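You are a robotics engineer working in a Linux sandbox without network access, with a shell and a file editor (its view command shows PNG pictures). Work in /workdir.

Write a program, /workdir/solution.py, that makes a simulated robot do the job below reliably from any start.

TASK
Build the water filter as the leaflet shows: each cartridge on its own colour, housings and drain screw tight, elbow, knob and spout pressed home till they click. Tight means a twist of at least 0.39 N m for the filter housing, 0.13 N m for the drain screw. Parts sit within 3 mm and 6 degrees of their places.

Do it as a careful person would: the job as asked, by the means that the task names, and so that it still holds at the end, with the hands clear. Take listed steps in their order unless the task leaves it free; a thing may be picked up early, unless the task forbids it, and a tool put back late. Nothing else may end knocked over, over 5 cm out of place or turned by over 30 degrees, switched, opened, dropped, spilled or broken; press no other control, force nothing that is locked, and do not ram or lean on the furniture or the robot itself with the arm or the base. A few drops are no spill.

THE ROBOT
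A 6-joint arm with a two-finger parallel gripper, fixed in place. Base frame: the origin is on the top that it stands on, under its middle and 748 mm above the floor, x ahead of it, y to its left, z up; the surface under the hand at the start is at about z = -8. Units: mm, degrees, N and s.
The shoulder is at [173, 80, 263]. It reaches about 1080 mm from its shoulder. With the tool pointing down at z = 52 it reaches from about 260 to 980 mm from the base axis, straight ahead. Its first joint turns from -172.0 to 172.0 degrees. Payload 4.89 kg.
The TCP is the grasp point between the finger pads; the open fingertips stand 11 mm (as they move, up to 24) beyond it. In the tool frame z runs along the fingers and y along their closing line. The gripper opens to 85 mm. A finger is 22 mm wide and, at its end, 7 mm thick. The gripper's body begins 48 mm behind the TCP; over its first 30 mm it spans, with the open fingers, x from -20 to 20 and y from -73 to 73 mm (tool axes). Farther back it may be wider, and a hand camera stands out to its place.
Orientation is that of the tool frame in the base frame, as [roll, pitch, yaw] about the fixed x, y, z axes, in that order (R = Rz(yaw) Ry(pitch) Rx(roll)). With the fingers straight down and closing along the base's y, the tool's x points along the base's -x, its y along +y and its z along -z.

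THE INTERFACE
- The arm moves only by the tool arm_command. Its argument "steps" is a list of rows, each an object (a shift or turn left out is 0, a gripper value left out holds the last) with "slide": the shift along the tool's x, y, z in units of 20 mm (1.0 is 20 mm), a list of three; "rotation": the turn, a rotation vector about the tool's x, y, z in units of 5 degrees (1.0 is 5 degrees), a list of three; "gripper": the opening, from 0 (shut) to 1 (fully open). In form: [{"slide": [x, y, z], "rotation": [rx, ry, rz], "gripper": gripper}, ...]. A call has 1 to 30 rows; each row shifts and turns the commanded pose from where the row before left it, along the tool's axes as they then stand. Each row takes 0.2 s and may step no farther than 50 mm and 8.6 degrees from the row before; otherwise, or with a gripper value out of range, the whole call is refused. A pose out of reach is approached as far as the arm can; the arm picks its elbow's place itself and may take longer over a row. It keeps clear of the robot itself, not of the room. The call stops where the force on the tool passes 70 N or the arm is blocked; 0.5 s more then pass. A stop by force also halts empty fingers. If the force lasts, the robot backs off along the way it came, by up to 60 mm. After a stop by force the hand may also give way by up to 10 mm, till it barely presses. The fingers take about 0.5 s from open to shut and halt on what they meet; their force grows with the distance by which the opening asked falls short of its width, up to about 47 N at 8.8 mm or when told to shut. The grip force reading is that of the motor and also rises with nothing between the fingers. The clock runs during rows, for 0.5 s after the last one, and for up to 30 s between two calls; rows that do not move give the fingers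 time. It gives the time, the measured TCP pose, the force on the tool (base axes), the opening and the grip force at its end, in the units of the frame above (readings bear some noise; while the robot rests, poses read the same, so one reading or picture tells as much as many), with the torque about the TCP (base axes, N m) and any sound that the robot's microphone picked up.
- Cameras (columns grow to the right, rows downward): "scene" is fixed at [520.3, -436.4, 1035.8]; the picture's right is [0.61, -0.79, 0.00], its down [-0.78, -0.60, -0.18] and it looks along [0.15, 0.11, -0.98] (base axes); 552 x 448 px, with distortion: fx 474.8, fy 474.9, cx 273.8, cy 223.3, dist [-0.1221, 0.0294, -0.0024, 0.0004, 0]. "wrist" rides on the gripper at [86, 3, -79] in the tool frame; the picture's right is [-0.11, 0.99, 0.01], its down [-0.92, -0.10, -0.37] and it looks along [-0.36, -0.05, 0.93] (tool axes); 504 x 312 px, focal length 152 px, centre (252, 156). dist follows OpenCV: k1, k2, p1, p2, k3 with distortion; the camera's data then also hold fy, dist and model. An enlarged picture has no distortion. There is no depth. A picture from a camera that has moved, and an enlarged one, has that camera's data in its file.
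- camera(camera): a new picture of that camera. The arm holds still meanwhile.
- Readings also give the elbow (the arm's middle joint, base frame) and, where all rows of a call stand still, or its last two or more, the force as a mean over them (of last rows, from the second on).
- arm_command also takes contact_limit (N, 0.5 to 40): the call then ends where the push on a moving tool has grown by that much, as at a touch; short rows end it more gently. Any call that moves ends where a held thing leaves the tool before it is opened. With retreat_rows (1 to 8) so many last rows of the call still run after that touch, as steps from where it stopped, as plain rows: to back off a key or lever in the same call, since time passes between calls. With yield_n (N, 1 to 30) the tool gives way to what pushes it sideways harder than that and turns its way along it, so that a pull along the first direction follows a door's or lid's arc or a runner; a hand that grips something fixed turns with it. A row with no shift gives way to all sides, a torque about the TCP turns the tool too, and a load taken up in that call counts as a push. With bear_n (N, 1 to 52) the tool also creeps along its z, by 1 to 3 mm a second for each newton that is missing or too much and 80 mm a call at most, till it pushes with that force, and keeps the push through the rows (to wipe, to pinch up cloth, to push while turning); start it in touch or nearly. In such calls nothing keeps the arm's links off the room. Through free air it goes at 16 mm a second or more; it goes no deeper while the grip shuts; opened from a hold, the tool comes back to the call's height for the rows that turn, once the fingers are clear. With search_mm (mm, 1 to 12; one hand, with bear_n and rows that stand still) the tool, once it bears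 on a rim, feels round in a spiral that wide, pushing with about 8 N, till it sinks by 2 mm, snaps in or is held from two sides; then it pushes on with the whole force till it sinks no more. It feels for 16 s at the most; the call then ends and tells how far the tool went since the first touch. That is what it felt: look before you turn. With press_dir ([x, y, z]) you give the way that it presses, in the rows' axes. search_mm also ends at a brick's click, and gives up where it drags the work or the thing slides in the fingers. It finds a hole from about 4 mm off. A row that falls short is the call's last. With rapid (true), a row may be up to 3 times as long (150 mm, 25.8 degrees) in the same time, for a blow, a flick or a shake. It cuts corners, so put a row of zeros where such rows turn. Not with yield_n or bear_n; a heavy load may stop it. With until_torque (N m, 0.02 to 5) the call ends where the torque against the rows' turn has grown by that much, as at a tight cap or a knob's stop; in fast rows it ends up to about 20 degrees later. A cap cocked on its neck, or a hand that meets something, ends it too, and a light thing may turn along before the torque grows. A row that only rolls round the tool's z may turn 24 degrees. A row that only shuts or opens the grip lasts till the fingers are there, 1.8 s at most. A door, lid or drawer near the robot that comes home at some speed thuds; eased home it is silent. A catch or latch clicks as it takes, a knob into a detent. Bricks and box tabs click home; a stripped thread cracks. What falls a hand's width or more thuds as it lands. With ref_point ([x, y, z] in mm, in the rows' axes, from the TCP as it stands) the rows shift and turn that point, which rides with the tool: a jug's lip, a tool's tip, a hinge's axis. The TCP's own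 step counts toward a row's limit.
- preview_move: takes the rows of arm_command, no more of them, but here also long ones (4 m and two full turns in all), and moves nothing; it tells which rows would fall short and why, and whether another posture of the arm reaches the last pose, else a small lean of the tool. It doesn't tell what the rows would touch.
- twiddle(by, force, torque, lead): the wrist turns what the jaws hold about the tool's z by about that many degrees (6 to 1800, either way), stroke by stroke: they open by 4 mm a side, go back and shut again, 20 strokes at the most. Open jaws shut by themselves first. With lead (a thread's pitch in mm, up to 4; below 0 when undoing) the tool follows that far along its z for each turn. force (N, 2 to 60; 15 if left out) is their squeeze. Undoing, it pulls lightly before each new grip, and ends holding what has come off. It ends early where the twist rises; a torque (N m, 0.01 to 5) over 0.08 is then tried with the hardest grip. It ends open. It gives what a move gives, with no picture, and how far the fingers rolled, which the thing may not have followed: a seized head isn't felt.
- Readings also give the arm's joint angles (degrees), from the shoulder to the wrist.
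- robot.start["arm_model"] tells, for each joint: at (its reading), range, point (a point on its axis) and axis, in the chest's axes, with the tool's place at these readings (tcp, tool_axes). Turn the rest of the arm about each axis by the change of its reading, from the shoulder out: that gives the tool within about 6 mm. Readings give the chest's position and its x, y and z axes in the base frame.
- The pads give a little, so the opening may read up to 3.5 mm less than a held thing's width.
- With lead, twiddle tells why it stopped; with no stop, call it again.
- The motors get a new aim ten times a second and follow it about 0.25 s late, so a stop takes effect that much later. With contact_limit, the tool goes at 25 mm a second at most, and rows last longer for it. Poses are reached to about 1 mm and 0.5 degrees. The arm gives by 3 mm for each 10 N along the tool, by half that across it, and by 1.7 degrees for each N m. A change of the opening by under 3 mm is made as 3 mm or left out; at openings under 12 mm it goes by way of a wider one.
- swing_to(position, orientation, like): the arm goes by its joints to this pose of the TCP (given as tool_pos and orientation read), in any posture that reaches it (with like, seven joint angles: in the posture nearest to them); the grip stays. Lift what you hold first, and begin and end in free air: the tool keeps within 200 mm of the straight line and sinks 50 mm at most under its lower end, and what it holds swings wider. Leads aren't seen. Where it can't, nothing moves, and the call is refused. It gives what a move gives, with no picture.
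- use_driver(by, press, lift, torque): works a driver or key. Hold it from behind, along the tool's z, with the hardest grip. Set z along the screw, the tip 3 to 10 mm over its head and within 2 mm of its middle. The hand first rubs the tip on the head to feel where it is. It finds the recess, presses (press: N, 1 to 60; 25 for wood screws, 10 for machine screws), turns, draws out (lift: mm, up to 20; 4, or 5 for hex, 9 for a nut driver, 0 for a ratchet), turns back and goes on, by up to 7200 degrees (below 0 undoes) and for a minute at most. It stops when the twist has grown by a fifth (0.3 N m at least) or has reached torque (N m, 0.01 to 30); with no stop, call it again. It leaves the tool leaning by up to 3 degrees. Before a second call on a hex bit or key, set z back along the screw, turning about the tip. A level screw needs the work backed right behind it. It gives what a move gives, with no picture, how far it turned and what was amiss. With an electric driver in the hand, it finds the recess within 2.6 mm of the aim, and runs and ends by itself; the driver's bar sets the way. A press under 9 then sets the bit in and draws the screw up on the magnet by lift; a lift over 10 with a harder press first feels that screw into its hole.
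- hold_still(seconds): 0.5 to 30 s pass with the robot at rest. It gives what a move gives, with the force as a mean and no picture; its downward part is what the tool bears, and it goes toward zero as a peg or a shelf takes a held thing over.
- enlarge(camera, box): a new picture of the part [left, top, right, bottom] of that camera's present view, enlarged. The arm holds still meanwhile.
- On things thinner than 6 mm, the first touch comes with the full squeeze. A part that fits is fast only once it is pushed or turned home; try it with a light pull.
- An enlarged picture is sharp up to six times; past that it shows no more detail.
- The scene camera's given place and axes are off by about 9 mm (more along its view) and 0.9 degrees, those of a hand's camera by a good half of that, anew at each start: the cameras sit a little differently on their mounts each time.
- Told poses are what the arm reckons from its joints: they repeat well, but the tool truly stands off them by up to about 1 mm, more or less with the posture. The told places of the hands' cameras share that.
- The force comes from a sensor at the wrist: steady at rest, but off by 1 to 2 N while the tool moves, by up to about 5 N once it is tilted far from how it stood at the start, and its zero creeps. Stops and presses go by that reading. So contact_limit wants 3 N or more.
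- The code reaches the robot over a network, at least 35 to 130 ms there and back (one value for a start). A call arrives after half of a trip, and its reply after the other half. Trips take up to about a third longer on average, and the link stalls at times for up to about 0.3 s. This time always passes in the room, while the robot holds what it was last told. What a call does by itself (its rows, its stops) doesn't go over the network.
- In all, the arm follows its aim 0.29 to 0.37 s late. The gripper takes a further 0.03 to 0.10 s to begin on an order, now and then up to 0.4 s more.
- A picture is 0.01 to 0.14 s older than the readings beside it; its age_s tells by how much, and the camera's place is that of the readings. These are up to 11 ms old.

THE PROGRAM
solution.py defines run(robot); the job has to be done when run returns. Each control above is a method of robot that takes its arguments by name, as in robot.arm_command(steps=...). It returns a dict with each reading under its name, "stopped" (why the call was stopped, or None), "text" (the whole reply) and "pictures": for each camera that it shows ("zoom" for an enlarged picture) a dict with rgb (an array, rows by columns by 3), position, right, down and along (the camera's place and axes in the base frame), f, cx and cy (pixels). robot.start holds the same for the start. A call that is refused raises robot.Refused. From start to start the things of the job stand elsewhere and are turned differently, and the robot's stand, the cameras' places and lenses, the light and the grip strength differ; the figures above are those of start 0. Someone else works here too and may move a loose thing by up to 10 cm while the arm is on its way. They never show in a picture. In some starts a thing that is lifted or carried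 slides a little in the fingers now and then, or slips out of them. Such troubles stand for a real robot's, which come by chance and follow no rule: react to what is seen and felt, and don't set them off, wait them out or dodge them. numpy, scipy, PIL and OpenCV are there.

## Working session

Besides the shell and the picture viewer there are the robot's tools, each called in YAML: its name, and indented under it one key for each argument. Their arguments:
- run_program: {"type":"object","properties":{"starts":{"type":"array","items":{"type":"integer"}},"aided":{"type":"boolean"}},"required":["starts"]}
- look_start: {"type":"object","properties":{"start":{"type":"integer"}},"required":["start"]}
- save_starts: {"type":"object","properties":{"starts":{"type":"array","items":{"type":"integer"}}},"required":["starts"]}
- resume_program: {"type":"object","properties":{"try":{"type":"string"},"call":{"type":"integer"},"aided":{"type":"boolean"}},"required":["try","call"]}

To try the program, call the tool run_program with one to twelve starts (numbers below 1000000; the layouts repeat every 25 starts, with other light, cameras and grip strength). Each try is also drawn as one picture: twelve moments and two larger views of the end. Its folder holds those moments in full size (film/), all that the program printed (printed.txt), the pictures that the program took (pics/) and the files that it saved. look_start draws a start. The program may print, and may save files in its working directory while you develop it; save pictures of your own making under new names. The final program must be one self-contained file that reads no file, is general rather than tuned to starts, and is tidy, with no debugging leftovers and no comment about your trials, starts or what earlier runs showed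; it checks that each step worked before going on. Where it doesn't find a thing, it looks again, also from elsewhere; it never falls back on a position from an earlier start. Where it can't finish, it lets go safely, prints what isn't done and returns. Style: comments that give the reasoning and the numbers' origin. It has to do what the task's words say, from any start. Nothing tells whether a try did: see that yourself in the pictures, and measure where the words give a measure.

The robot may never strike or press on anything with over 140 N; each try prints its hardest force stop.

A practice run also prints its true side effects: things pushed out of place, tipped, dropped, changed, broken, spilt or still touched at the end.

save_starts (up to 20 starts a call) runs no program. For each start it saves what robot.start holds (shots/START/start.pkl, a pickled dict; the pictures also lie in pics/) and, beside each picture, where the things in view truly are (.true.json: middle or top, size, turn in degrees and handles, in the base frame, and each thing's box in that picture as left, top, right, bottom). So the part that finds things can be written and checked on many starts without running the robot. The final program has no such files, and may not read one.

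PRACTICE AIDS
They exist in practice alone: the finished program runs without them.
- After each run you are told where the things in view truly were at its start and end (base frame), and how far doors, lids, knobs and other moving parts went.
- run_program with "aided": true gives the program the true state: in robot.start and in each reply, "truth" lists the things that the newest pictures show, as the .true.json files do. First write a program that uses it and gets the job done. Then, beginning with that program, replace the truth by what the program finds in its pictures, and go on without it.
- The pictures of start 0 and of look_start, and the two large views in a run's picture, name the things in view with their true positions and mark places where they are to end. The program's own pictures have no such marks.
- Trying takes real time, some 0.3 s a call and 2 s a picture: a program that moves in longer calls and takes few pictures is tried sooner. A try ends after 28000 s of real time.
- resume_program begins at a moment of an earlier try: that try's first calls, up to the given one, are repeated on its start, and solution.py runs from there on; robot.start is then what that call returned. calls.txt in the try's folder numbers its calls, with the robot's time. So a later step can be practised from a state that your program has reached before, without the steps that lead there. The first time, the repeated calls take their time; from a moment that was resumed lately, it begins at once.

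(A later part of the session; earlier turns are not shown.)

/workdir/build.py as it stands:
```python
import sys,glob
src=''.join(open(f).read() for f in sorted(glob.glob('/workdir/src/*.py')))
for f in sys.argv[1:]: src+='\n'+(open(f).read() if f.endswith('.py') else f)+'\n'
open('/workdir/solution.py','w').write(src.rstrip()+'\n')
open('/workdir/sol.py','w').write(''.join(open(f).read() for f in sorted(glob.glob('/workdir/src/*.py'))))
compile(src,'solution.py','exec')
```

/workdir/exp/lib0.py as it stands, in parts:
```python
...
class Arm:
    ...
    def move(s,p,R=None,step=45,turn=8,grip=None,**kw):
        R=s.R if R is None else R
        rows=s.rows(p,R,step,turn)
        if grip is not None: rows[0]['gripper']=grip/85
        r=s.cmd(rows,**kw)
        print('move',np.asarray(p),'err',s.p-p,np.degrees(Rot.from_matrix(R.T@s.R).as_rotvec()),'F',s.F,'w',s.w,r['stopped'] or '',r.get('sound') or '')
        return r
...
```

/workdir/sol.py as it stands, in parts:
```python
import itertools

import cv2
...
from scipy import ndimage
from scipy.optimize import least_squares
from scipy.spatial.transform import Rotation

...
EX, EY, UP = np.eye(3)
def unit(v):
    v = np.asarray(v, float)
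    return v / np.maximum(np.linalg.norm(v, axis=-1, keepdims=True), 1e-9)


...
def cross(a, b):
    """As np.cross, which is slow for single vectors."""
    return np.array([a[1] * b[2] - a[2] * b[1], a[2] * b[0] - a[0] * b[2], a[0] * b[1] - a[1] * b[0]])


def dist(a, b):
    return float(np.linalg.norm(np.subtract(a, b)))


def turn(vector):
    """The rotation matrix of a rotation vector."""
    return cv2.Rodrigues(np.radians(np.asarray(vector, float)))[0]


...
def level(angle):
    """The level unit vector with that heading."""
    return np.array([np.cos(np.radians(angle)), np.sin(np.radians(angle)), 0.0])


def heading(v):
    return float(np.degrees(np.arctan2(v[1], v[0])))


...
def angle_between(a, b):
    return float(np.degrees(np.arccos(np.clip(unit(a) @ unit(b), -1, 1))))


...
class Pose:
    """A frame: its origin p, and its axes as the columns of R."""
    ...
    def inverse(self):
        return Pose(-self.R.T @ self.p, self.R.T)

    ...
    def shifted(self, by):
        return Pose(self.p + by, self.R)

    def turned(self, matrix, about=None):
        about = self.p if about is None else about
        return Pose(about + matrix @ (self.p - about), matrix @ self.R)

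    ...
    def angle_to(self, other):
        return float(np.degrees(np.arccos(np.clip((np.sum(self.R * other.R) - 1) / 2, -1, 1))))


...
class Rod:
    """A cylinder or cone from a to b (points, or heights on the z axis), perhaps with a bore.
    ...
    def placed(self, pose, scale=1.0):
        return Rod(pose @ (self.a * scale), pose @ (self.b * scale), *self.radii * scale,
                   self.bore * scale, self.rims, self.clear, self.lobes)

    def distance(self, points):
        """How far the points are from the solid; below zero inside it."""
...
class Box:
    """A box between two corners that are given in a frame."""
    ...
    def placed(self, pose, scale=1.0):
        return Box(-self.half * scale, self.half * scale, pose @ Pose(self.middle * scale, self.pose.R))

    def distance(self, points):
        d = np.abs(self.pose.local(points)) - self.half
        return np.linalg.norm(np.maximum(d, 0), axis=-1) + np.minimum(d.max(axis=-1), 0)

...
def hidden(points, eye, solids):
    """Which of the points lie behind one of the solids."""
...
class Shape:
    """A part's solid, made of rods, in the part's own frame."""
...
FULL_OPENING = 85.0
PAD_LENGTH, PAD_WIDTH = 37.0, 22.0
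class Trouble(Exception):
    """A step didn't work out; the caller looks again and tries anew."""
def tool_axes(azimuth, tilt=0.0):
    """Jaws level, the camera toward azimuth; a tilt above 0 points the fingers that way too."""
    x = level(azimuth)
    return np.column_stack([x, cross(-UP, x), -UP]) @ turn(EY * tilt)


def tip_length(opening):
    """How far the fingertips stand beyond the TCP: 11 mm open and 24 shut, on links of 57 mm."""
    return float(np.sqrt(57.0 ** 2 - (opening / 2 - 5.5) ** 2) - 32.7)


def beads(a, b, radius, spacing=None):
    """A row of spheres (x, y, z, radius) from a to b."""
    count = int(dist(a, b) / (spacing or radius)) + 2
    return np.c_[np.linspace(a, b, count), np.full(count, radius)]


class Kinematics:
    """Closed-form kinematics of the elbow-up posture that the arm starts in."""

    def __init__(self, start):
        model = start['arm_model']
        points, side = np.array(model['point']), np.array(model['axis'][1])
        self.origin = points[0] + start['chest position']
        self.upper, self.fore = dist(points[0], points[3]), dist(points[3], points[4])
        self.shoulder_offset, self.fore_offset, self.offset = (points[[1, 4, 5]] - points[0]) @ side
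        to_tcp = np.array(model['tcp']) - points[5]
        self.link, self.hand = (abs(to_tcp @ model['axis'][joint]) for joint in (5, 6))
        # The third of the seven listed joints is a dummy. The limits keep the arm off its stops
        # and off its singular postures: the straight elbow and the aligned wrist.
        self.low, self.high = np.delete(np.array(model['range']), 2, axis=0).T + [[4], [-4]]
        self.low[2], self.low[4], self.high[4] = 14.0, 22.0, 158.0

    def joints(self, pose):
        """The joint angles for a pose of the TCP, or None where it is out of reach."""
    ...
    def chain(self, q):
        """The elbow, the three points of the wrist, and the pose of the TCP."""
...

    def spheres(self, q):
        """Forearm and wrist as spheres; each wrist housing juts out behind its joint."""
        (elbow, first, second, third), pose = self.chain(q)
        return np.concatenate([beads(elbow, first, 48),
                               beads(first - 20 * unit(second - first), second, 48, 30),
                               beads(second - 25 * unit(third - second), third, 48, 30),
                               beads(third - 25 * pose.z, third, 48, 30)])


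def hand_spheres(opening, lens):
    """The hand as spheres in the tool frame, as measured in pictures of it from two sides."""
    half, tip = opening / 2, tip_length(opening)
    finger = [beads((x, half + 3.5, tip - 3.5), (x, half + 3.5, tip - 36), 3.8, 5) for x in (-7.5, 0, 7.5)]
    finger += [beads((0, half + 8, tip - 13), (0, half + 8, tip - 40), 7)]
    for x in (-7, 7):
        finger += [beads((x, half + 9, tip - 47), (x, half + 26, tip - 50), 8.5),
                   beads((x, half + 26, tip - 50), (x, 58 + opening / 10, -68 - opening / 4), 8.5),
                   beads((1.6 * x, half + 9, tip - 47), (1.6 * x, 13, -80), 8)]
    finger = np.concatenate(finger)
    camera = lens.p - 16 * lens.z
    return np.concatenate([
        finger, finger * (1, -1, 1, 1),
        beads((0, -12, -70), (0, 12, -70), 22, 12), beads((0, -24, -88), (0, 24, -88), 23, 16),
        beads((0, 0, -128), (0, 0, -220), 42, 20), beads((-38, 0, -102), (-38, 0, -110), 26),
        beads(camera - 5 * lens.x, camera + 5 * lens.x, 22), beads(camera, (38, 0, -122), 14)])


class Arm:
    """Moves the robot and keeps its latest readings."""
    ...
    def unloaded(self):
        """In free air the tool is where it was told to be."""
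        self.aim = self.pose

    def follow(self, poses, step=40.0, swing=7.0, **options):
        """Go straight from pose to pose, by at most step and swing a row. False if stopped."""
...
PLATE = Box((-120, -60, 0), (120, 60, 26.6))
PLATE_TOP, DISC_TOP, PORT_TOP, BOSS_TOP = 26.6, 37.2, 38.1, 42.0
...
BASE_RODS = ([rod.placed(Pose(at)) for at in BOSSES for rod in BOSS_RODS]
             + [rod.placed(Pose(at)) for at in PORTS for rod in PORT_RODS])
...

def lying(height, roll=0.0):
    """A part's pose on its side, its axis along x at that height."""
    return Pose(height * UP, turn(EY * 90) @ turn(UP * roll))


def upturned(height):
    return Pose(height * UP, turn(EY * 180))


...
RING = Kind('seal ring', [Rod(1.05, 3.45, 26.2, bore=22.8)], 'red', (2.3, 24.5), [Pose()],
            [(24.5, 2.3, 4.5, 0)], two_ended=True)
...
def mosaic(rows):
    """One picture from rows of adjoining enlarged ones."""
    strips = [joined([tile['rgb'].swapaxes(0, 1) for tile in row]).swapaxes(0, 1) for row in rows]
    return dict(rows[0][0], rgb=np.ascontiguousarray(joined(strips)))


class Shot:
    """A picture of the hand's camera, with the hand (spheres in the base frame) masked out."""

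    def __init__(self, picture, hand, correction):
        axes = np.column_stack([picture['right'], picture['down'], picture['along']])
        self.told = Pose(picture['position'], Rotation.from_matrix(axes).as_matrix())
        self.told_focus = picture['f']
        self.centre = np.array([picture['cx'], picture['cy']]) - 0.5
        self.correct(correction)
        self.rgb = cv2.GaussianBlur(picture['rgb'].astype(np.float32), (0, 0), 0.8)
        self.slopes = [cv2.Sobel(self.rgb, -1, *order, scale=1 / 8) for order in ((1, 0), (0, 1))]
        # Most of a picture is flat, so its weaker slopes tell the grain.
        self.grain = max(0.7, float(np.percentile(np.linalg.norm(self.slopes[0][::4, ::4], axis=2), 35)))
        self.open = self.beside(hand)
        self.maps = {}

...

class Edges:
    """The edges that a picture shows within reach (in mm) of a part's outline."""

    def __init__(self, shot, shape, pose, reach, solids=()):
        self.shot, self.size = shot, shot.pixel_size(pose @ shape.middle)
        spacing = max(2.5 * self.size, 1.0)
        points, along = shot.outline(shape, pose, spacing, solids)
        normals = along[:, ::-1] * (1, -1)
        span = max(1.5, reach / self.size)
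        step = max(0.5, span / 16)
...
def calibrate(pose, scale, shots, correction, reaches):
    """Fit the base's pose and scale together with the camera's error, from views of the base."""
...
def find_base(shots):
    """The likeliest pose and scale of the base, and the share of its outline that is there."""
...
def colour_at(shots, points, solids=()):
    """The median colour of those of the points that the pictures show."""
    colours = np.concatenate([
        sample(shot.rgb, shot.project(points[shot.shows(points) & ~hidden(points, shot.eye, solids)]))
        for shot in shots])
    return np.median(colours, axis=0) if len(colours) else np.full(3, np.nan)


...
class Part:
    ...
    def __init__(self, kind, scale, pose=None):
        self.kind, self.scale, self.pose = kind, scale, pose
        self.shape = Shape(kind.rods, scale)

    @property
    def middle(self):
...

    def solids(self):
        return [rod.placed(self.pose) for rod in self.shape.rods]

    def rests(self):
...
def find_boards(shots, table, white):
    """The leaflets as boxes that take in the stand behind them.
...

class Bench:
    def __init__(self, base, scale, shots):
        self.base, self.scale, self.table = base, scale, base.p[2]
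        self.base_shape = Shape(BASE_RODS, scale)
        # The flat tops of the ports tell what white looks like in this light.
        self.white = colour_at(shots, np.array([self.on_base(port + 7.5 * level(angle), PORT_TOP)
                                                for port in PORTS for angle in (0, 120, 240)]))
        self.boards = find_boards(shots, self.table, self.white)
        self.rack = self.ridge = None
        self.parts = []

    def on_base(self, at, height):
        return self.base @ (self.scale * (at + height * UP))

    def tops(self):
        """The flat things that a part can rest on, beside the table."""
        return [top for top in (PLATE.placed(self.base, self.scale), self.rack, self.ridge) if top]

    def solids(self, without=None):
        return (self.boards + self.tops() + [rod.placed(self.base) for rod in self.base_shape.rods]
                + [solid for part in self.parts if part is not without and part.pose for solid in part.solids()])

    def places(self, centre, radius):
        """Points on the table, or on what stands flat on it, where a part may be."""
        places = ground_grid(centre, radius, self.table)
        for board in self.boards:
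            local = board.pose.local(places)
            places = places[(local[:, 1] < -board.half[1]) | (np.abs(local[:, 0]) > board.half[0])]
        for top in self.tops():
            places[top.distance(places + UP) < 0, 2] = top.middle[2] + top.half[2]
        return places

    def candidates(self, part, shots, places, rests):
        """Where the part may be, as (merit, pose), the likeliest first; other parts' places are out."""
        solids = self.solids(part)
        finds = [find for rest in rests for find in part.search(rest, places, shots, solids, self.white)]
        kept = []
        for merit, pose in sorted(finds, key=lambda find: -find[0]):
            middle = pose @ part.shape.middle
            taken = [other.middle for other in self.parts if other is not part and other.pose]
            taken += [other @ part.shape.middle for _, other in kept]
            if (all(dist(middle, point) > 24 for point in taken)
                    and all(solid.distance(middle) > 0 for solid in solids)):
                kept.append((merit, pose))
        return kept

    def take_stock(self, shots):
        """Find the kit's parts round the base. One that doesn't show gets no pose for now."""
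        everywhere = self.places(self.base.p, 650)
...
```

View /workdir/tmp/m1.png

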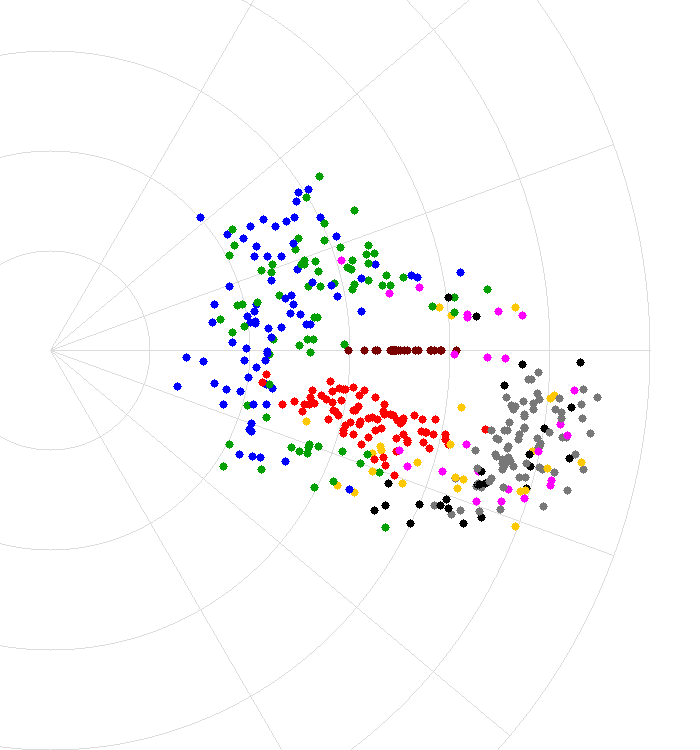

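```bash
cd /workdir && python3 - <<'E'
import re
def sub(f,a,b,n=1):
    s=open(f).read(); assert s.count(a)>=1,(f,a); open(f,'w').write(s.replace(a,b) if n==0 else s.replace(a,b,n))
open('ed.py','w').write('''def sub(f,a,b):
    import glob
    f=glob.glob('/workdir/src/'+f+'*')[0] if len(f)==1 else f
    s=open(f).read(); assert s.count(a)==1,(f,s.count(a),a); open(f,'w').write(s.replace(a,b))
def cut(f,a,b,new):
    "replace from the start of a up to (not including) b"
    import glob
    f=glob.glob('/workdir/src/'+f+'*')[0] if len(f)==1 else f
    s=open(f).read(); assert s.count(a)==1,(f,s.count(a),a); i=s.index(a); j=s.index(b,i+1) if b else len(s); open(f,'w').write(s[:i]+new+s[j:])
''')
E
python3 - <<'E'
import sys; sys.path+=['/workdir']
from ed import *
sub('a','from scipy.optimize import least_squares\n','from scipy.spatial.distance import cdist\n')
sub('d','''        axes = np.column_stack([picture['right'], picture['down'], picture['along']])
        self.told = Pose(picture['position'], Rotation.from_matrix(axes).as_matrix())
        self.told_focus = picture['f']
''','''        self.told, self.told_focus = camera_pose(picture), picture['f']
''')
sub('d','''class Shot:
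''','''def camera_pose(picture):
    axes = np.column_stack([picture['right'], picture['down'], picture['along']])
    return Pose(picture['position'], Rotation.from_matrix(axes).as_matrix())


class Shot:
''')
sub('d','''class Edges:
''','''class Camera:
    """Takes enlarged pictures with the hand's camera."""

    def __init__(self, arm):
        self.arm, self.picture = arm, arm.robot.start['pictures']['wrist']
        self.lens = arm.pose.inverse() @ camera_pose(self.picture)
        self.frame = np.array(self.picture['rgb'].shape[1::-1], float)
        self.correction = np.zeros(7)

    def tiles(self, low, high, zoom):
        """The region between two corners of the plain picture, enlarged piece by piece."""
        tile = self.frame / zoom
        counts = np.clip(np.ceil((high - low) / tile - 0.05), 1, int(zoom)).astype(int)
        first = np.clip((low + high - counts * tile) / 2, 0, self.frame - counts * tile)

        def piece(corner):
            box = np.r_[corner, np.minimum(corner + tile, self.frame)]
            return self.arm.robot.enlarge(camera='wrist', box=box.clip(0).tolist())['pictures']['zoom']

        rows = [[piece(first + tile * (i, j)) for i in range(counts[0])] for j in range(counts[1])]
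        return Shot(mosaic(rows), carried(self.arm.pose, hand_spheres(self.arm.opening, self.lens)), self.correction)

    def panorama(self):
        return self.tiles(0 * self.frame, self.frame, 3)

    def look(self, points, margin=10.0, pixel_size=0.45):
        """A picture of the points and so much round them, in which a pixel spans no more than that."""
        local = (self.arm.pose @ self.lens).local(points)
        scale = self.picture['f'] / np.maximum(local[:, 2:], 20)
        middle = self.picture['cx'], self.picture['cy']
        low = np.clip(middle + ((local[:, :2] - margin) * scale).min(axis=0), 0, self.frame - 1)
        high = np.clip(middle + ((local[:, :2] + margin) * scale).max(axis=0), low + 1, self.frame)
        # Past six times an enlargement shows nothing more.
        zoom = max(min(self.frame / (high - low)), round(1 / (pixel_size * np.median(scale))))
        return self.tiles(low, high, min(zoom, 6))


class Edges:
''')
sub('b','''class Kinematics:''','''def carried(pose, spheres):
    return np.column_stack([pose @ spheres[:, :3], spheres[:, 3]])


class Kinematics:''')
sub('b','''        self.low[2], self.low[4], self.high[4] = 14.0, 22.0, 158.0''','''        self.low[2], self.low[4], self.high[4] = 10.0, 18.0, 162.0''')
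cut('b','    def spheres(self, q):','def hand_spheres','''    def bulk(self, q):
        """Forearm and wrist as spheres, and upper arm and forearm as rods for the hand to avoid."""
        (elbow, first, second, third), pose = self.chain(q)
        side = level(q[0] + 90)
        # Each wrist housing juts out behind its joint.
        spheres = [beads(elbow, first, 48), beads(first - 20 * side, second, 48, 30),
                   beads(second - 25 * unit(third - second), third, 48, 30),
                   beads(third - 25 * pose.z, third, 48, 30)]
        upper = self.origin + self.shoulder_offset * side, elbow + (self.shoulder_offset - self.fore_offset) * side
        return np.concatenate(spheres), [Rod(*upper, 65), Rod(elbow, first, 50)]


''')
E
cat > /workdir/src/g_plan.py <<'E'
# --------------------------------------------------------------------------------------------------
# Planning: how to hold a part, where to look from, and how to get there without touching anything.
# --------------------------------------------------------------------------------------------------

ROOM = 12.0  # more room than this round the hand is no better
STRADDLE = 16.0  # the jaws come down this much wider than what they are to grip
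CLUTTER = 110.0  # a loose thing that has been moved unseen may stand this high over the table


class Obstacles:
    def __init__(self, solids):
        self.solids = solids
        self.middles = np.reshape([solid.middle for solid in solids], (-1, 3))
        self.reaches = np.reshape([solid.reach for solid in solids], (-1, 1))

    def gaps(self, spheres):
        """How near the spheres come to each of the solids that are close by."""
        near = cdist(self.middles, spheres[:, :3]) < self.reaches + spheres[:, 3] + 2 * ROOM
        return [(solid.distance(spheres[row, :3]) - spheres[row, 3]).min()
                for solid, row in zip(self.solids, near) if row.any()]


class Grasp:
    """A pose of the tool on a part, and the part's width there."""

    def __init__(self, tool, part_pose, width, cost):
        self.tool, self.width, self.cost = tool, width, cost
        self.hold = tool.inverse() @ part_pose
        self.opening = min(width + STRADDLE, FULL_OPENING)
        self.back = 0.0  # how far it comes in along the fingers instead of from straight above


class Planner:
    def __init__(self, arm, camera, bench):
        self.arm, self.kinematics, self.lens, self.bench = arm, arm.kinematics, camera.lens, bench

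    def body(self, opening, load=()):
        """The hand, and the points of what it holds, as spheres in the tool frame."""
        hand = hand_spheres(opening, self.lens)
        # Only the fingertips are meant to come close to things; the rest is also less well measured.
        hand[hand[:, 2] < -20, 3] += 3
        return np.concatenate([hand, np.c_[np.reshape(load, (-1, 3)), np.ones(len(load))]])

    def gaps(self, pose, q, body, obstacles):
        """The gaps round hand and arm."""
        body = carried(pose, body)
        arm, links = self.kinematics.bulk(q)
        return np.array(obstacles.gaps(np.concatenate([body, arm + (0, 0, 0, 10)]))
                        + [(link.distance(body[:, :3]) - body[:, 3]).min() for link in links])

    def strain(self, pose, body, obstacles):
        """A cost for being near things and near the joints' limits; infinite where it can't be."""
        q = self.kinematics.joints(pose)
        if q is None:
            return np.inf
        gaps = self.gaps(pose, q, body, obstacles)
        if gaps.min() < 0.5:
            return np.inf
        spare = np.minimum(q - self.kinematics.low, self.kinematics.high - q)
        return (np.sum(np.maximum(ROOM / gaps - 1, 0)) + np.sum(np.maximum(20 - spare, 0) ** 2) / 30
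                + abs(q[5]) / 120)

    def height(self, pose, body):
        return (body[:, :3] @ pose.R[2] - body[:, 3]).min() + pose.p[2] - self.bench.table

    def lifted(self, pose, by):
        """The pose that much higher, and drawn in as far as the arm's reach then asks."""
        for inward in np.r_[0, np.geomspace(3, 300, 30)]:
            higher = pose.shifted(by * UP - inward * level(heading(pose.p)))
            if self.kinematics.joints(higher) is not None:
                return higher
        return pose

    def rise(self, pose, body, height, back=0.0):
        """Poses that lead back along the fingers and then up, till all of the body is that high."""
        way = [pose.shifted(-by * pose.z) for by in np.arange(0, back + 1, 15)]
        climb = height - self.height(way[-1], body)
        count = int(np.ceil(climb / 15 - 0.1))
        return way + [self.lifted(way[-1], climb * (k + 1) / count) for k in range(count)]

    def way_out(self, pose, body, obstacles, height):
        """The cost of the better way for the open hand to come or go, and how far back it leads."""
        costs = []
        for back in (0.0, 45.0):
            worst = back / 45
            for at in self.rise(pose, body, height, back):
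                worst = max(worst, back / 45 + self.strain(at, body, obstacles))
                if worst >= min(costs, default=[np.inf])[0]:
                    break
            costs.append((worst, back))
        return min(costs)

    def route(self, start, goal, body, obstacles):
        """Poses that lead up, across by the joints, and down to the goal."""
        best = (-np.inf, None)
        for height in ([0] if dist(start.p[:2], goal.p[:2]) < 100 else []) + [CLUTTER + 30, 190, 250, 330]:
            up, down = self.rise(start, body, height), self.rise(goal, body, height)[::-1]
            first, last = (self.kinematics.joints(pose) for pose in (up[-1], down[0]))
            first = self.arm.q if first is None else first
            if last is None:
                continue
            over = [self.kinematics.chain(q)[1] for q in np.linspace(first, last, 21)]
            rows = sum(max(dist(a.p, b.p) / 36, a.angle_to(b) / 6.3) for a, b in zip(over, over[1:]))
            over = [self.kinematics.chain(q)[1] for q in np.linspace(first, last, int(rows) + 2)[1:-1]]
            over = [self.lifted(pose, max(height - self.height(pose, body), 0)) for pose in over]
            # The arm lags and cuts corners on its way across, so it needs more room there.
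            spare = min((self.least_gap(pose, body, obstacles) - need
                         for leg, need in ((up[1:] + down[:-1], 1), (over, 18)) for pose in leg), default=0)
            best = max(best, (spare, up[1:] + over + down), key=lambda option: option[0])
            if spare >= 0:
                break
        if best[0] < -12:
            raise Trouble('no free way there')
        return best[1]

    def least_gap(self, pose, body, obstacles):
        q = self.kinematics.joints(pose)
        return -99.0 if q is None else self.gaps(pose, q, body, obstacles).min()

    def viewpoint(self, points, solids, earlier, distance=230.0):
        """A pose from which the points are well seen, from another side than from the earlier eyes."""
        target, options = points.mean(axis=0), []
        points = points[::len(points) // 40 + 1]
        # These sight lines (in the tool frame) pass the open fingers and lie well inside the picture.
        sights = unit([(-0.3, 0, 1), (0.1, 0, 1), (-0.2, 0.55, 1), (-0.2, -0.55, 1)])
        for azimuth, tilt, sight, far in itertools.product(range(0, 360, 30), range(-45, 46, 15), sights, (1, 1.4)):
            axes = tool_axes(heading(self.arm.pose.y) + azimuth, tilt)
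            eye = target - far * distance * axes @ sight
            pose = Pose(eye - axes @ self.lens.p, axes)
            q = self.kinematics.joints(pose)
            if q is not None:
                alike = sum(max(45 - angle_between(eye - target, other - target), 0) for other in earlier)
                slant = max(angle_between(eye - target, UP) - 30, 0)
                options.append((np.abs(q - self.arm.q).max() / 10 + alike / 2 + slant / 3 + 5 * far, eye, pose))
        body, obstacles = self.body(self.arm.opening), Obstacles(self.bench.obstacles())
        best = (np.inf, None)
        for cost, eye, pose in sorted(options, key=lambda option: option[0]):
            if cost < best[0] and self.height(pose, body) > CLUTTER:
                cost += 30 * hidden(points, eye, solids).mean()
                if cost < best[0] and self.least_gap(pose, body, obstacles) > 20:
                    best = cost, pose
        if best[1] is None:
            raise Trouble('no place to look from')
        return best[1]

    def grasps(self, part, pose, tilts=range(-60, 61, 10)):
        """Every way to grip the part at that pose with the jaws level."""
        floor = self.bench.floor_at(pose @ part.shape.middle)
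        for rank, (x, z, width, closing) in enumerate(part.kind.grips):
            width *= part.scale
            for twin in part.twins(pose):
                angles = (heading(twin.R.T @ cross(UP, twin.z)) + np.arange(0, 360, 15) if closing is None
                          else closing + np.array([0, 180]))
                for angle, tilt in itertools.product(angles, tilts):
                    line = twin.R @ level(angle)
                    if abs(line[2]) < 0.2:
                        axes = tool_axes(heading(line) + 90, tilt)
                        tip = twin @ (part.scale * np.array([x, 0, z])) + GRIP_DEPTH * part.scale * axes[:, 2]
                        # The lower corner of a tilted pad has to stay off what the part lies on.
                        tip[2] = max(tip[2], floor + 1.5 + PAD_WIDTH / 2 * abs(axes[2, 0]))
                        yield Grasp(Pose(tip - tip_length(width) * axes[:, 2], axes), twin, width,
                                    2 * rank + (tilt / 25) ** 2)

    def picks(self, part, pose, **options):
        """The grasps that the hand can get to, the best first."""
        others = self.bench.obstacles(part)
        around, including = Obstacles(others), Obstacles(others + part.solids(pose))
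        queue, bodies = [], functools.lru_cache(self.body)
        for number, grasp in enumerate(self.grasps(part, pose, **options)):
            if self.kinematics.joints(grasp.tool.shifted(20 * UP)) is not None:
                grasp.cost += 6 * sum(grasp.tool.angle_to(tool) < 25 for tool in part.failed_grasps)
                queue.append((grasp.cost, number, 0, grasp))
        # Each further check can only add to a grasp's cost, so it is made only for the best so far.
        heapq.heapify(queue)
        while queue and queue[0][0] < np.inf:
            _, number, checks, grasp = heapq.heappop(queue)
            if checks == 0:
                grasp.cost += self.strain(grasp.tool, bodies(grasp.width), around) / 2
            elif checks == 1:
                cost, grasp.back = self.way_out(grasp.tool, bodies(grasp.opening), including, self.hover(part, pose))
                grasp.cost += cost
            else:
                yield grasp
                continue
            heapq.heappush(queue, (grasp.cost, number, checks + 1, grasp))

    def hover(self, part, pose):
        """The height from which the hand comes down on a part."""
        return max(CLUTTER, (pose @ part.shape.skin)[:, 2].max() + 20 - self.bench.table)

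    def puts(self, part, grasp, goal, drop, spins):
        """(cost, pose) for setting the part down at the goal from that far above, spun about its axis."""
        others = self.bench.obstacles(part)
        around, body = Obstacles(others), self.body(grasp.opening - 6)
        if (goal @ grasp.hold.inverse()).z[2] > -0.45:
            return
        # What juts out sideways from the part must not come down on a neighbour.
        skin = part.shape.skin
        jutting = skin[np.hypot(*skin.T[:2]) > part.shape.rods[1].radii.max() + 3] if part.kind.period else skin[:0]
        for spin in spins:
            pose = goal @ Pose(R=turn(UP * spin))
            tool = pose @ grasp.hold.inverse()
            cost = self.strain(tool.shifted(drop * UP), body, around)
            if cost < np.inf and min(around.gaps(np.c_[pose @ jutting, np.zeros(len(jutting))]), default=9) > 8:
                cost += self.way_out(tool, body, Obstacles(others + part.solids(pose)), self.hover(part, pose))[0]
                if cost < np.inf:
                    yield cost + (angle_between(tool.z, -UP) / 25) ** 2, pose

    def moves(self, part, pose, goal, drop, any_spin, limit):
        """(cost, grasp, pose) for the best ways to bring the part from the pose to the goal."""
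        found, known = [], {}
        for grasp in self.picks(part, pose):
            if len(found) >= limit and grasp.cost > found[limit - 1][0] - 2:
                break
            tool = goal @ grasp.hold.inverse()
            if part.kind.period:
                key, spins = grasp, np.arange(0, 360, 15 if any_spin else part.kind.period)
            else:
                # To the seat of a round part, all grasps are alike that differ only by a spin.
                key = tuple(np.round([tool.p[2] / 2, 9 * tool.x[2], (tool.p - goal.p) @ tool.y / 9]))
                spins = np.arange(0, 360, 15) - heading(tool.y)
            if key not in known:
                known[key] = [(cost, heading((put @ grasp.hold.inverse()).y))
                              for cost, put in self.puts(part, grasp, goal, drop, spins)]
            found += [(grasp.cost + cost, grasp, goal.turned(turn(UP * (azimuth - heading(tool.y)))))
                      for cost, azimuth in known[key]]
            found.sort(key=lambda move: move[0])
        return found[:limit]


E
```

```text
(no output)
```

```bash
cd /workdir && python3 - <<'E'
from ed import *
sub('g','''    def rise(self, pose, body, height, back=0.0):''','''    def rise(self, pose, body, height, back=0.0, spacing=15.0):''')
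sub('g','''np.arange(0, back + 1, 15)]''','''np.arange(0, back + 1, spacing)]''')
sub('g','''climb / 15 - 0.1''','''climb / spacing - 0.1''')
sub('g','''            up, down = self.rise(start, body, height), self.rise(goal, body, height)[::-1]
''','''            up, down = self.rise(start, body, height, spacing=30), self.rise(goal, body, height, spacing=30)[::-1]
''')
sub('g','''            best = max(best, (spare, up[1:] + over + down), key=lambda option: option[0])
''','''            if spare > best[0]:
                best = spare, up[1:] + up[-1:] + over + down[:1] + down
''')
cut('f','class Bench:','    def on_base','''class Bench:
    def __init__(self):
        self.base = self.rack = self.ridge = self.white = None
        self.scale, self.table = 1.0, 0.0
        self.boards, self.parts = [], []

    def set_up(self, base, scale, shots):
        self.base, self.scale, self.table = base, scale, base.p[2]
        # The flat tops of the ports tell what white looks like in this light.
        self.white = colour_at(shots, np.array([self.on_base(port + 7.5 * level(angle), PORT_TOP)
                                                for port in PORTS for angle in (0, 120, 240)]))
        self.boards = find_boards(shots, self.table, self.white)

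''')
cut('f','    def tops(self):','    def places(self','''    def tops(self):
        """The flat things that a part can rest on, beside the table."""
        plate = self.base and PLATE.placed(self.base, self.scale)
        return [top for top in (plate, self.rack, self.ridge) if top]

    def solids(self, without=None):
        """All that can hide a part."""
        return (self.boards + self.tops() + [rod.placed(self.base, self.scale) for rod in BASE_RODS if self.base]
                + [solid for part in self.parts if part is not without and part.pose for solid in part.solids()])

    def obstacles(self, without=None):
        """All that the arm can hit: also the table, the walls, and the robot's own stand and foot."""
        return self.solids(without) + self.walls() + [
            Box((-2000, -2000, -2000), (2000, 2000, self.table)), Box((-160, -160, -20), (160, 160, 0)),
            Rod((60, 0, 0), (60, 0, 350), 90)]

    def walls(self):
        """The bench is in a corner. The walls are taken to stand as near as the things on it allow."""
        if not self.boards or not self.rack:
            return []
        board = min(self.boards, key=lambda board: dist(board.middle, self.base.p))
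        frame = Pose(board.pose @ (board.half * (0, -1, 1)), turn(UP * heading(board.pose.x)))
        things = [self.rack.middle + 60 * frame.x] + [part.middle for part in self.parts if part.pose]
        self.right_end = max(self.right_end, frame.local(things)[:, 0].max() + 70)
        return [Box((-2000, 0, -2000), (2000, 500, 2000), frame),
                Box((self.right_end, -2000, -2000), (self.right_end + 500, 2000, 2000), frame)]

    def floor_at(self, point):
        """The height of the table or the flat top under the point; the ridge is too narrow to count."""
        under = np.r_[point[:2], self.table + 1]
        return max([self.table] + [top.middle[2] + top.half[2] for top in self.tops()
                                   if top is not self.ridge and top.distance(under) < 0])

''')
sub('f','''        self.scale, self.table = 1.0, 0.0
''','''        self.scale, self.table, self.right_end = 1.0, 0.0, 0.0
''')
sub('e','''    def solids(self):
        return [rod.placed(self.pose) for rod in self.shape.rods]
''','''    def solids(self, pose=None):
        return [rod.placed(pose or self.pose) for rod in self.shape.rods]

    def twins(self, pose):
        """The poses in which it looks as in this one, as far as they matter to where it is gripped."""
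        if self.kind is RING:
            return [pose @ Pose(R=turn(UP * spin)) for spin in range(0, 360, 15)]
        return [pose] + [pose @ upturned(2 * self.shape.middle[2])] * self.kind.two_ended
''')
sub('e','''        self.shape = Shape(kind.rods, scale)
''','''        self.shape = Shape(kind.rods, scale)
        self.failed_grasps = []
''')
sub('a','import itertools\n','import functools\nimport heapq\nimport itertools\n')
sub('c','''def lying(''','''# The fingertips reach this far beyond the point at which a part is gripped.
GRIP_DEPTH = 8.0


def lying(''')
sub('c','''

# The fingertips reach''','''
# The fingertips reach''')
E
cat > src/h_scout.py <<'E'
# --------------------------------------------------------------------------------------------------
# Looking round: the robot moves its camera to find the base and the parts.
# --------------------------------------------------------------------------------------------------

# Views of the whole bench as heading from the base's, distance and tilt: two of the near half and
# two of the far one. They are taken from above the leaflets, which stand 290 mm high.
OVERVIEWS = [(28, 450, 0), (9, 740, -15), (-16, 770, -20), (-22, 450, 0)]
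OVERVIEW_HEIGHT = 420.0


class Scout:
    def __init__(self, robot):
        self.arm = Arm(robot)
        self.camera, self.bench = Camera(self.arm), Bench()
        self.planner = Planner(self.arm, self.camera, self.bench)

    def travel(self, goal, part=None, hold=None):
        """Go to the pose, perhaps with a part that sits in the hand at hold."""
        arm = self.arm
        arm.unloaded()
        body = self.planner.body(arm.opening, hold @ part.shape.skin if part else ())
        way = self.planner.route(arm.pose, goal, body, Obstacles(self.bench.obstacles(part)))
        if not arm.follow(way + [goal]):
            raise Trouble(arm.stopped)

    def overview(self, bearing, radius, tilt):
        self.travel(Pose(radius * level(bearing) + OVERVIEW_HEIGHT * UP, tool_axes(bearing + 180, tilt)))
        return self.camera.panorama()

    def overviews(self):
        return [self.overview(heading(self.bench.base.p) + aside, radius, tilt) for aside, radius, tilt in OVERVIEWS]

    def survey(self):
        """Find the base, learn the camera's error on it, and take stock of the parts."""
        bench, camera = self.bench, self.camera
        for bearing in (-15, 25, -55, 65):
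            shots = [self.overview(bearing, 520, 0)]
            base, scale, share = find_base(shots)
            if share > 0.45:
                break
        else:
            raise Trouble('the filter base is nowhere to be seen')
        bench.base = base
        shots += self.overviews()
        base, scale, camera.correction = calibrate(base, scale, shots, camera.correction, (18, 6, 2))
        bench.set_up(base, scale, shots)
        base, scale, camera.correction = calibrate(base, scale, shots + self.round_base(), camera.correction, (9, 2, 1))
        bench.set_up(base, scale, shots)
        self.shots = shots  # DEV

    def round_base(self):
        """Close views of the base. The camera's offset shows only where the hand turns between them."""
        bench, planner = self.bench, self.planner
        points = bench.base @ Shape(BASE_RODS, bench.scale).skin
        body, obstacles = planner.body(self.arm.opening), Obstacles(bench.obstacles())
        shots = []
        for aside, tilt in ((110, 35), (180, 20), (180, -30), (260, -20)):
            axes = tool_axes(heading(bench.base.p) + aside, tilt)
            pose = Pose(points.mean(axis=0) - axes @ (camera.lens.p + 280 * unit((-0.1, 0, 1))), axes)
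            # The parts aren't found yet; the tallest of them stands 160 mm high.
            pose = planner.rise(pose, body, 185)[-1]
            if planner.least_gap(pose, body, obstacles) > 20:
                self.travel(pose)
                shots.append(self.camera.look(points, 15, 0.6))
        self.close = shots  # DEV
        return shots


E
sed -i 's/axes @ (camera.lens.p + 280/axes @ (self.camera.lens.p + 280/' src/h_scout.py
cat > exp/e12.py <<'E'
def run(robot):
    import json,pickle,time
    log=[]; old=Camera.tiles
    def tiles(s,low,high,zoom):
        sh=old(s,low,high,zoom); log.append((sh.rgb.shape[0]//312,sh.rgb.shape[1]//504,s.arm.pose.p,s.arm.pose.R,s.arm.opening)); return sh
    Camera.tiles=tiles
    s=Scout(robot)
    try: s.survey()
    finally:
        T=robot.camera(camera='scene'); print(T['time'] if 'time' in T else '',len(log),s.camera.correction.round(2),time.process_time())
        T=T['truth']+robot.camera(camera='wrist')['truth']
        json.dump([robot.start['truth'],T],open('truth.json','w'))
        pickle.dump(dict(log=log,lens=(s.camera.lens.p,s.camera.lens.R),cal=(s.bench.base.p,s.bench.base.R,s.bench.scale,s.camera.correction)),open('log.pkl','wb'))
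E
python3 build.py exp/e12.py
```

```text
(no output)
```

run_program:
  starts: [200,201,202,203]
  aided: true

```text
start 200: the program ran to its end; ended at 76 s after 61 calls; force stops 0; side effects: none; picture: runs/016_start200/film.png
truly, at the start (base frame, mm): filter base middle [732.0, -354.0, 17.0], turned -43.0 degrees; seal ring middle [530.0, -347.0, 7.0], turned 141.0 degrees; core tube middle [856.0, -679.0, 52.0], turned -34.0 degrees; sediment cartridge middle [529.0, -32.0, 40.0], turned -97.0 degrees; seal ring middle [577.0, -432.0, 7.0], turned 115.0 degrees; core tube middle [900.0, -621.0, 52.0], turned 95.0 degrees; carbon cartridge middle [466.0, -232.0, 40.0], turned 50.0 degrees; seal ring middle [634.0, -506.0, 7.0], turned 124.0 degrees; core tube middle [945.0, -563.0, 52.0], turned -8.0 degrees; resin cartridge middle [671.0, -160.0, 40.0], turned -80.0 degrees; filter housing middle [594.0, -202.0, 22.0], turned -141.0 degrees; filter housing middle [360.0, -251.0, 21.0], turned -91.0 degrees; filter housing middle [807.0, -218.0, 22.0], turned 110.0 degrees; inlet elbow middle [670.0, -596.0, 2.0], turned 64.0 degrees; drain screw middle [491.0, -467.0, 5.0], turned -41.0 degrees; flow knob middle [593.0, -673.0, 7.0], turned 101.0 degrees
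truly, at the end (base frame, mm): filter base middle [732.0, -354.0, 17.0], turned -43.0 degrees; seal ring middle [530.0, -347.0, 7.0], turned 141.0 degrees; core tube middle [856.0, -679.0, 52.0], turned -34.0 degrees; sediment cartridge middle [529.0, -32.0, 40.0], turned -97.0 degrees; seal ring middle [577.0, -432.0, 7.0], turned 115.0 degrees; core tube middle [900.0, -621.0, 52.0], turned 95.0 degrees; carbon cartridge middle [466.0, -232.0, 40.0], turned 50.0 degrees; seal ring middle [634.0, -506.0, 7.0], turned 124.0 degrees; core tube middle [945.0, -563.0, 52.0], turned -8.0 degrees; resin cartridge middle [671.0, -160.0, 40.0], turned -80.0 degrees; filter housing middle [594.0, -202.0, 22.0], turned -141.0 degrees; filter housing middle [360.0, -251.0, 21.0], turned -91.0 degrees; filter housing middle [807.0, -218.0, 22.0], turned 110.0 degrees; inlet elbow middle [670.0, -596.0, 2.0], turned 64.0 degrees; drain screw middle [491.0, -467.0, 5.0], turned -41.0 degrees; flow knob middle [593.0, -673.0, 7.0], turned 101.0 degrees
 8 [-4.33 -4.66 -3.88  0.13 -0.12 -0.27  0.24] 45.950696251

start 201: the program ran to its end; ended at 77 s after 63 calls; force stops 0; side effects: none; picture: runs/016_start201/film.png
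truly, at the start (base frame, mm): filter base middle [727.0, -232.0, 25.0], turned -44.0 degrees; seal ring middle [535.0, -253.0, 15.0], turned 120.0 degrees; core tube middle [828.0, -532.0, 61.0], turned -65.0 degrees; sediment cartridge middle [451.0, 22.0, 49.0], turned 61.0 degrees; seal ring middle [598.0, -320.0, 15.0], turned 107.0 degrees; core tube middle [877.0, -476.0, 61.0], turned -152.0 degrees; carbon cartridge middle [542.0, 61.0, 49.0], turned -47.0 degrees; seal ring middle [665.0, -385.0, 15.0], turned -46.0 degrees; core tube middle [927.0, -420.0, 61.0], turned 54.0 degrees; resin cartridge middle [616.0, 18.0, 49.0], turned 133.0 degrees; filter housing middle [352.0, -96.0, 30.0], turned -23.0 degrees; filter housing middle [400.0, -209.0, 30.0], turned -136.0 degrees; filter housing middle [505.0, -107.0, 30.0], turned 121.0 degrees; inlet elbow middle [722.0, -549.0, 8.0], turned 25.0 degrees; drain screw middle [590.0, -468.0, 13.0], turned 108.0 degrees; flow knob middle [521.0, -503.0, 15.0], turned -67.0 degrees
truly, at the end (base frame, mm): filter base middle [727.0, -232.0, 25.0], turned -44.0 degrees; seal ring middle [535.0, -253.0, 15.0], turned 120.0 degrees; core tube middle [828.0, -532.0, 61.0], turned -65.0 degrees; sediment cartridge middle [451.0, 22.0, 49.0], turned 61.0 degrees; seal ring middle [598.0, -320.0, 15.0], turned 107.0 degrees; core tube middle [877.0, -476.0, 61.0], turned -152.0 degrees; carbon cartridge middle [542.0, 61.0, 49.0], turned -47.0 degrees; core tube middle [927.0, -420.0, 61.0], turned 54.0 degrees; resin cartridge middle [616.0, 18.0, 49.0], turned 133.0 degrees; filter housing middle [352.0, -96.0, 30.0], turned -23.0 degrees; filter housing middle [400.0, -209.0, 30.0], turned -136.0 degrees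; filter housing middle [505.0, -107.0, 30.0], turned 121.0 degrees; inlet elbow middle [722.0, -549.0, 8.0], turned 25.0 degrees; drain screw middle [590.0, -468.0, 13.0], turned 108.0 degrees; flow knob middle [521.0, -503.0, 15.0], turned -67.0 degrees; filter spout middle [974.0, -333.0, 81.0], turned 93.0 degrees
 8 [ 0.27 -0.96 -5.29 -0.32  0.08 -0.07  0.06] 47.262036779

start 202: the program ran to its end; ended at 78 s after 61 calls; force stops 0; side effects: none; picture: runs/016_start202/film.png
truly, at the start (base frame, mm): filter base middle [689.0, -343.0, 18.0], turned -36.0 degrees; seal ring middle [552.0, -420.0, 9.0], turned -39.0 degrees; core tube middle [802.0, -713.0, 53.0], turned 78.0 degrees; sediment cartridge middle [533.0, -253.0, 41.0], turned -103.0 degrees; seal ring middle [629.0, -468.0, 9.0], turned 134.0 degrees; core tube middle [847.0, -655.0, 53.0], turned -171.0 degrees; carbon cartridge middle [519.0, -117.0, 41.0], turned 155.0 degrees; seal ring middle [708.0, -531.0, 9.0], turned 122.0 degrees; core tube middle [893.0, -597.0, 53.0], turned -96.0 degrees; resin cartridge middle [346.0, -390.0, 41.0], turned -105.0 degrees; filter housing middle [411.0, -157.0, 23.0], turned -81.0 degrees; filter housing middle [659.0, -138.0, 23.0], turned 127.0 degrees; filter housing middle [602.0, -4.0, 23.0], turned 18.0 degrees; inlet elbow middle [595.0, -568.0, 1.0], turned -88.0 degrees; drain screw middle [872.0, -339.0, 6.0], turned 165.0 degrees; flow knob middle [836.0, -450.0, 7.0], turned 51.0 degrees
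truly, at the end (base frame, mm): filter base middle [689.0, -343.0, 18.0], turned -36.0 degrees; seal ring middle [552.0, -420.0, 9.0], turned -39.0 degrees; core tube middle [802.0, -713.0, 53.0], turned 78.0 degrees; sediment cartridge middle [533.0, -253.0, 41.0], turned -103.0 degrees; seal ring middle [629.0, -468.0, 9.0], turned 134.0 degrees; core tube middle [847.0, -655.0, 53.0], turned -171.0 degrees; carbon cartridge middle [519.0, -117.0, 41.0], turned 155.0 degrees; seal ring middle [708.0, -531.0, 9.0], turned 122.0 degrees; core tube middle [893.0, -597.0, 53.0], turned -96.0 degrees; resin cartridge middle [346.0, -390.0, 41.0], turned -105.0 degrees; filter housing middle [411.0, -157.0, 23.0], turned -81.0 degrees; filter housing middle [659.0, -138.0, 23.0], turned 127.0 degrees; filter housing middle [602.0, -4.0, 23.0], turned 18.0 degrees; inlet elbow middle [595.0, -568.0, 1.0], turned -88.0 degrees; drain screw middle [872.0, -339.0, 6.0], turned 165.0 degrees; flow knob middle [836.0, -450.0, 7.0], turned 51.0 degrees
 8 [ 1.79  3.74  5.75  0.27 -0.25  0.66  0.17] 47.489575794

start 203: the program ran to its end; ended at 82 s after 68 calls; force stops 0; side effects: none; picture: runs/016_start203/film.png
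truly, at the start (base frame, mm): filter base middle [689.0, -191.0, 23.0], turned 125.0 degrees; seal ring middle [476.0, -231.0, 12.0], turned 140.0 degrees; core tube middle [687.0, -531.0, 58.0], turned -8.0 degrees; sediment cartridge middle [440.0, -337.0, 46.0], turned -135.0 degrees; seal ring middle [522.0, -311.0, 12.0], turned -49.0 degrees; core tube middle [750.0, -492.0, 58.0], turned 141.0 degrees; carbon cartridge middle [560.0, 8.0, 46.0], turned -53.0 degrees; seal ring middle [567.0, -384.0, 12.0], turned -63.0 degrees; core tube middle [813.0, -452.0, 58.0], turned -99.0 degrees; resin cartridge middle [587.0, 64.0, 46.0], turned 154.0 degrees; filter housing middle [333.0, -313.0, 27.0], turned -4.0 degrees; filter housing middle [418.0, -120.0, 27.0], turned -51.0 degrees; filter housing middle [453.0, 90.0, 27.0], turned -30.0 degrees; inlet elbow middle [899.0, -515.0, 6.0], turned 61.0 degrees; drain screw middle [510.0, -438.0, 11.0], turned -41.0 degrees; flow knob middle [844.0, -521.0, 13.0], turned 141.0 degrees
truly, at the end (base frame, mm): filter base middle [689.0, -191.0, 23.0], turned 125.0 degrees; seal ring middle [476.0, -231.0, 12.0], turned 140.0 degrees; core tube middle [687.0, -531.0, 58.0], turned -8.0 degrees; sediment cartridge middle [440.0, -337.0, 46.0], turned -135.0 degrees; seal ring middle [522.0, -311.0, 12.0], turned -49.0 degrees; core tube middle [750.0, -492.0, 58.0], turned 141.0 degrees; carbon cartridge middle [560.0, 8.0, 46.0], turned -53.0 degrees; seal ring middle [567.0, -384.0, 12.0], turned -63.0 degrees; core tube middle [813.0, -452.0, 58.0], turned -99.0 degrees; resin cartridge middle [587.0, 64.0, 46.0], turned 154.0 degrees; filter housing middle [333.0, -313.0, 27.0], turned -4.0 degrees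; filter housing middle [418.0, -120.0, 27.0], turned -51.0 degrees; filter housing middle [453.0, 90.0, 27.0], turned -30.0 degrees; inlet elbow middle [899.0, -515.0, 6.0], turned 61.0 degrees; drain screw middle [510.0, -438.0, 11.0], turned -41.0 degrees; flow knob middle [844.0, -521.0, 13.0], turned 141.0 degrees
 9 [-0.75 -3.69  3.97  0.27 -0.04  0.21  0.22] 45.157974006
```

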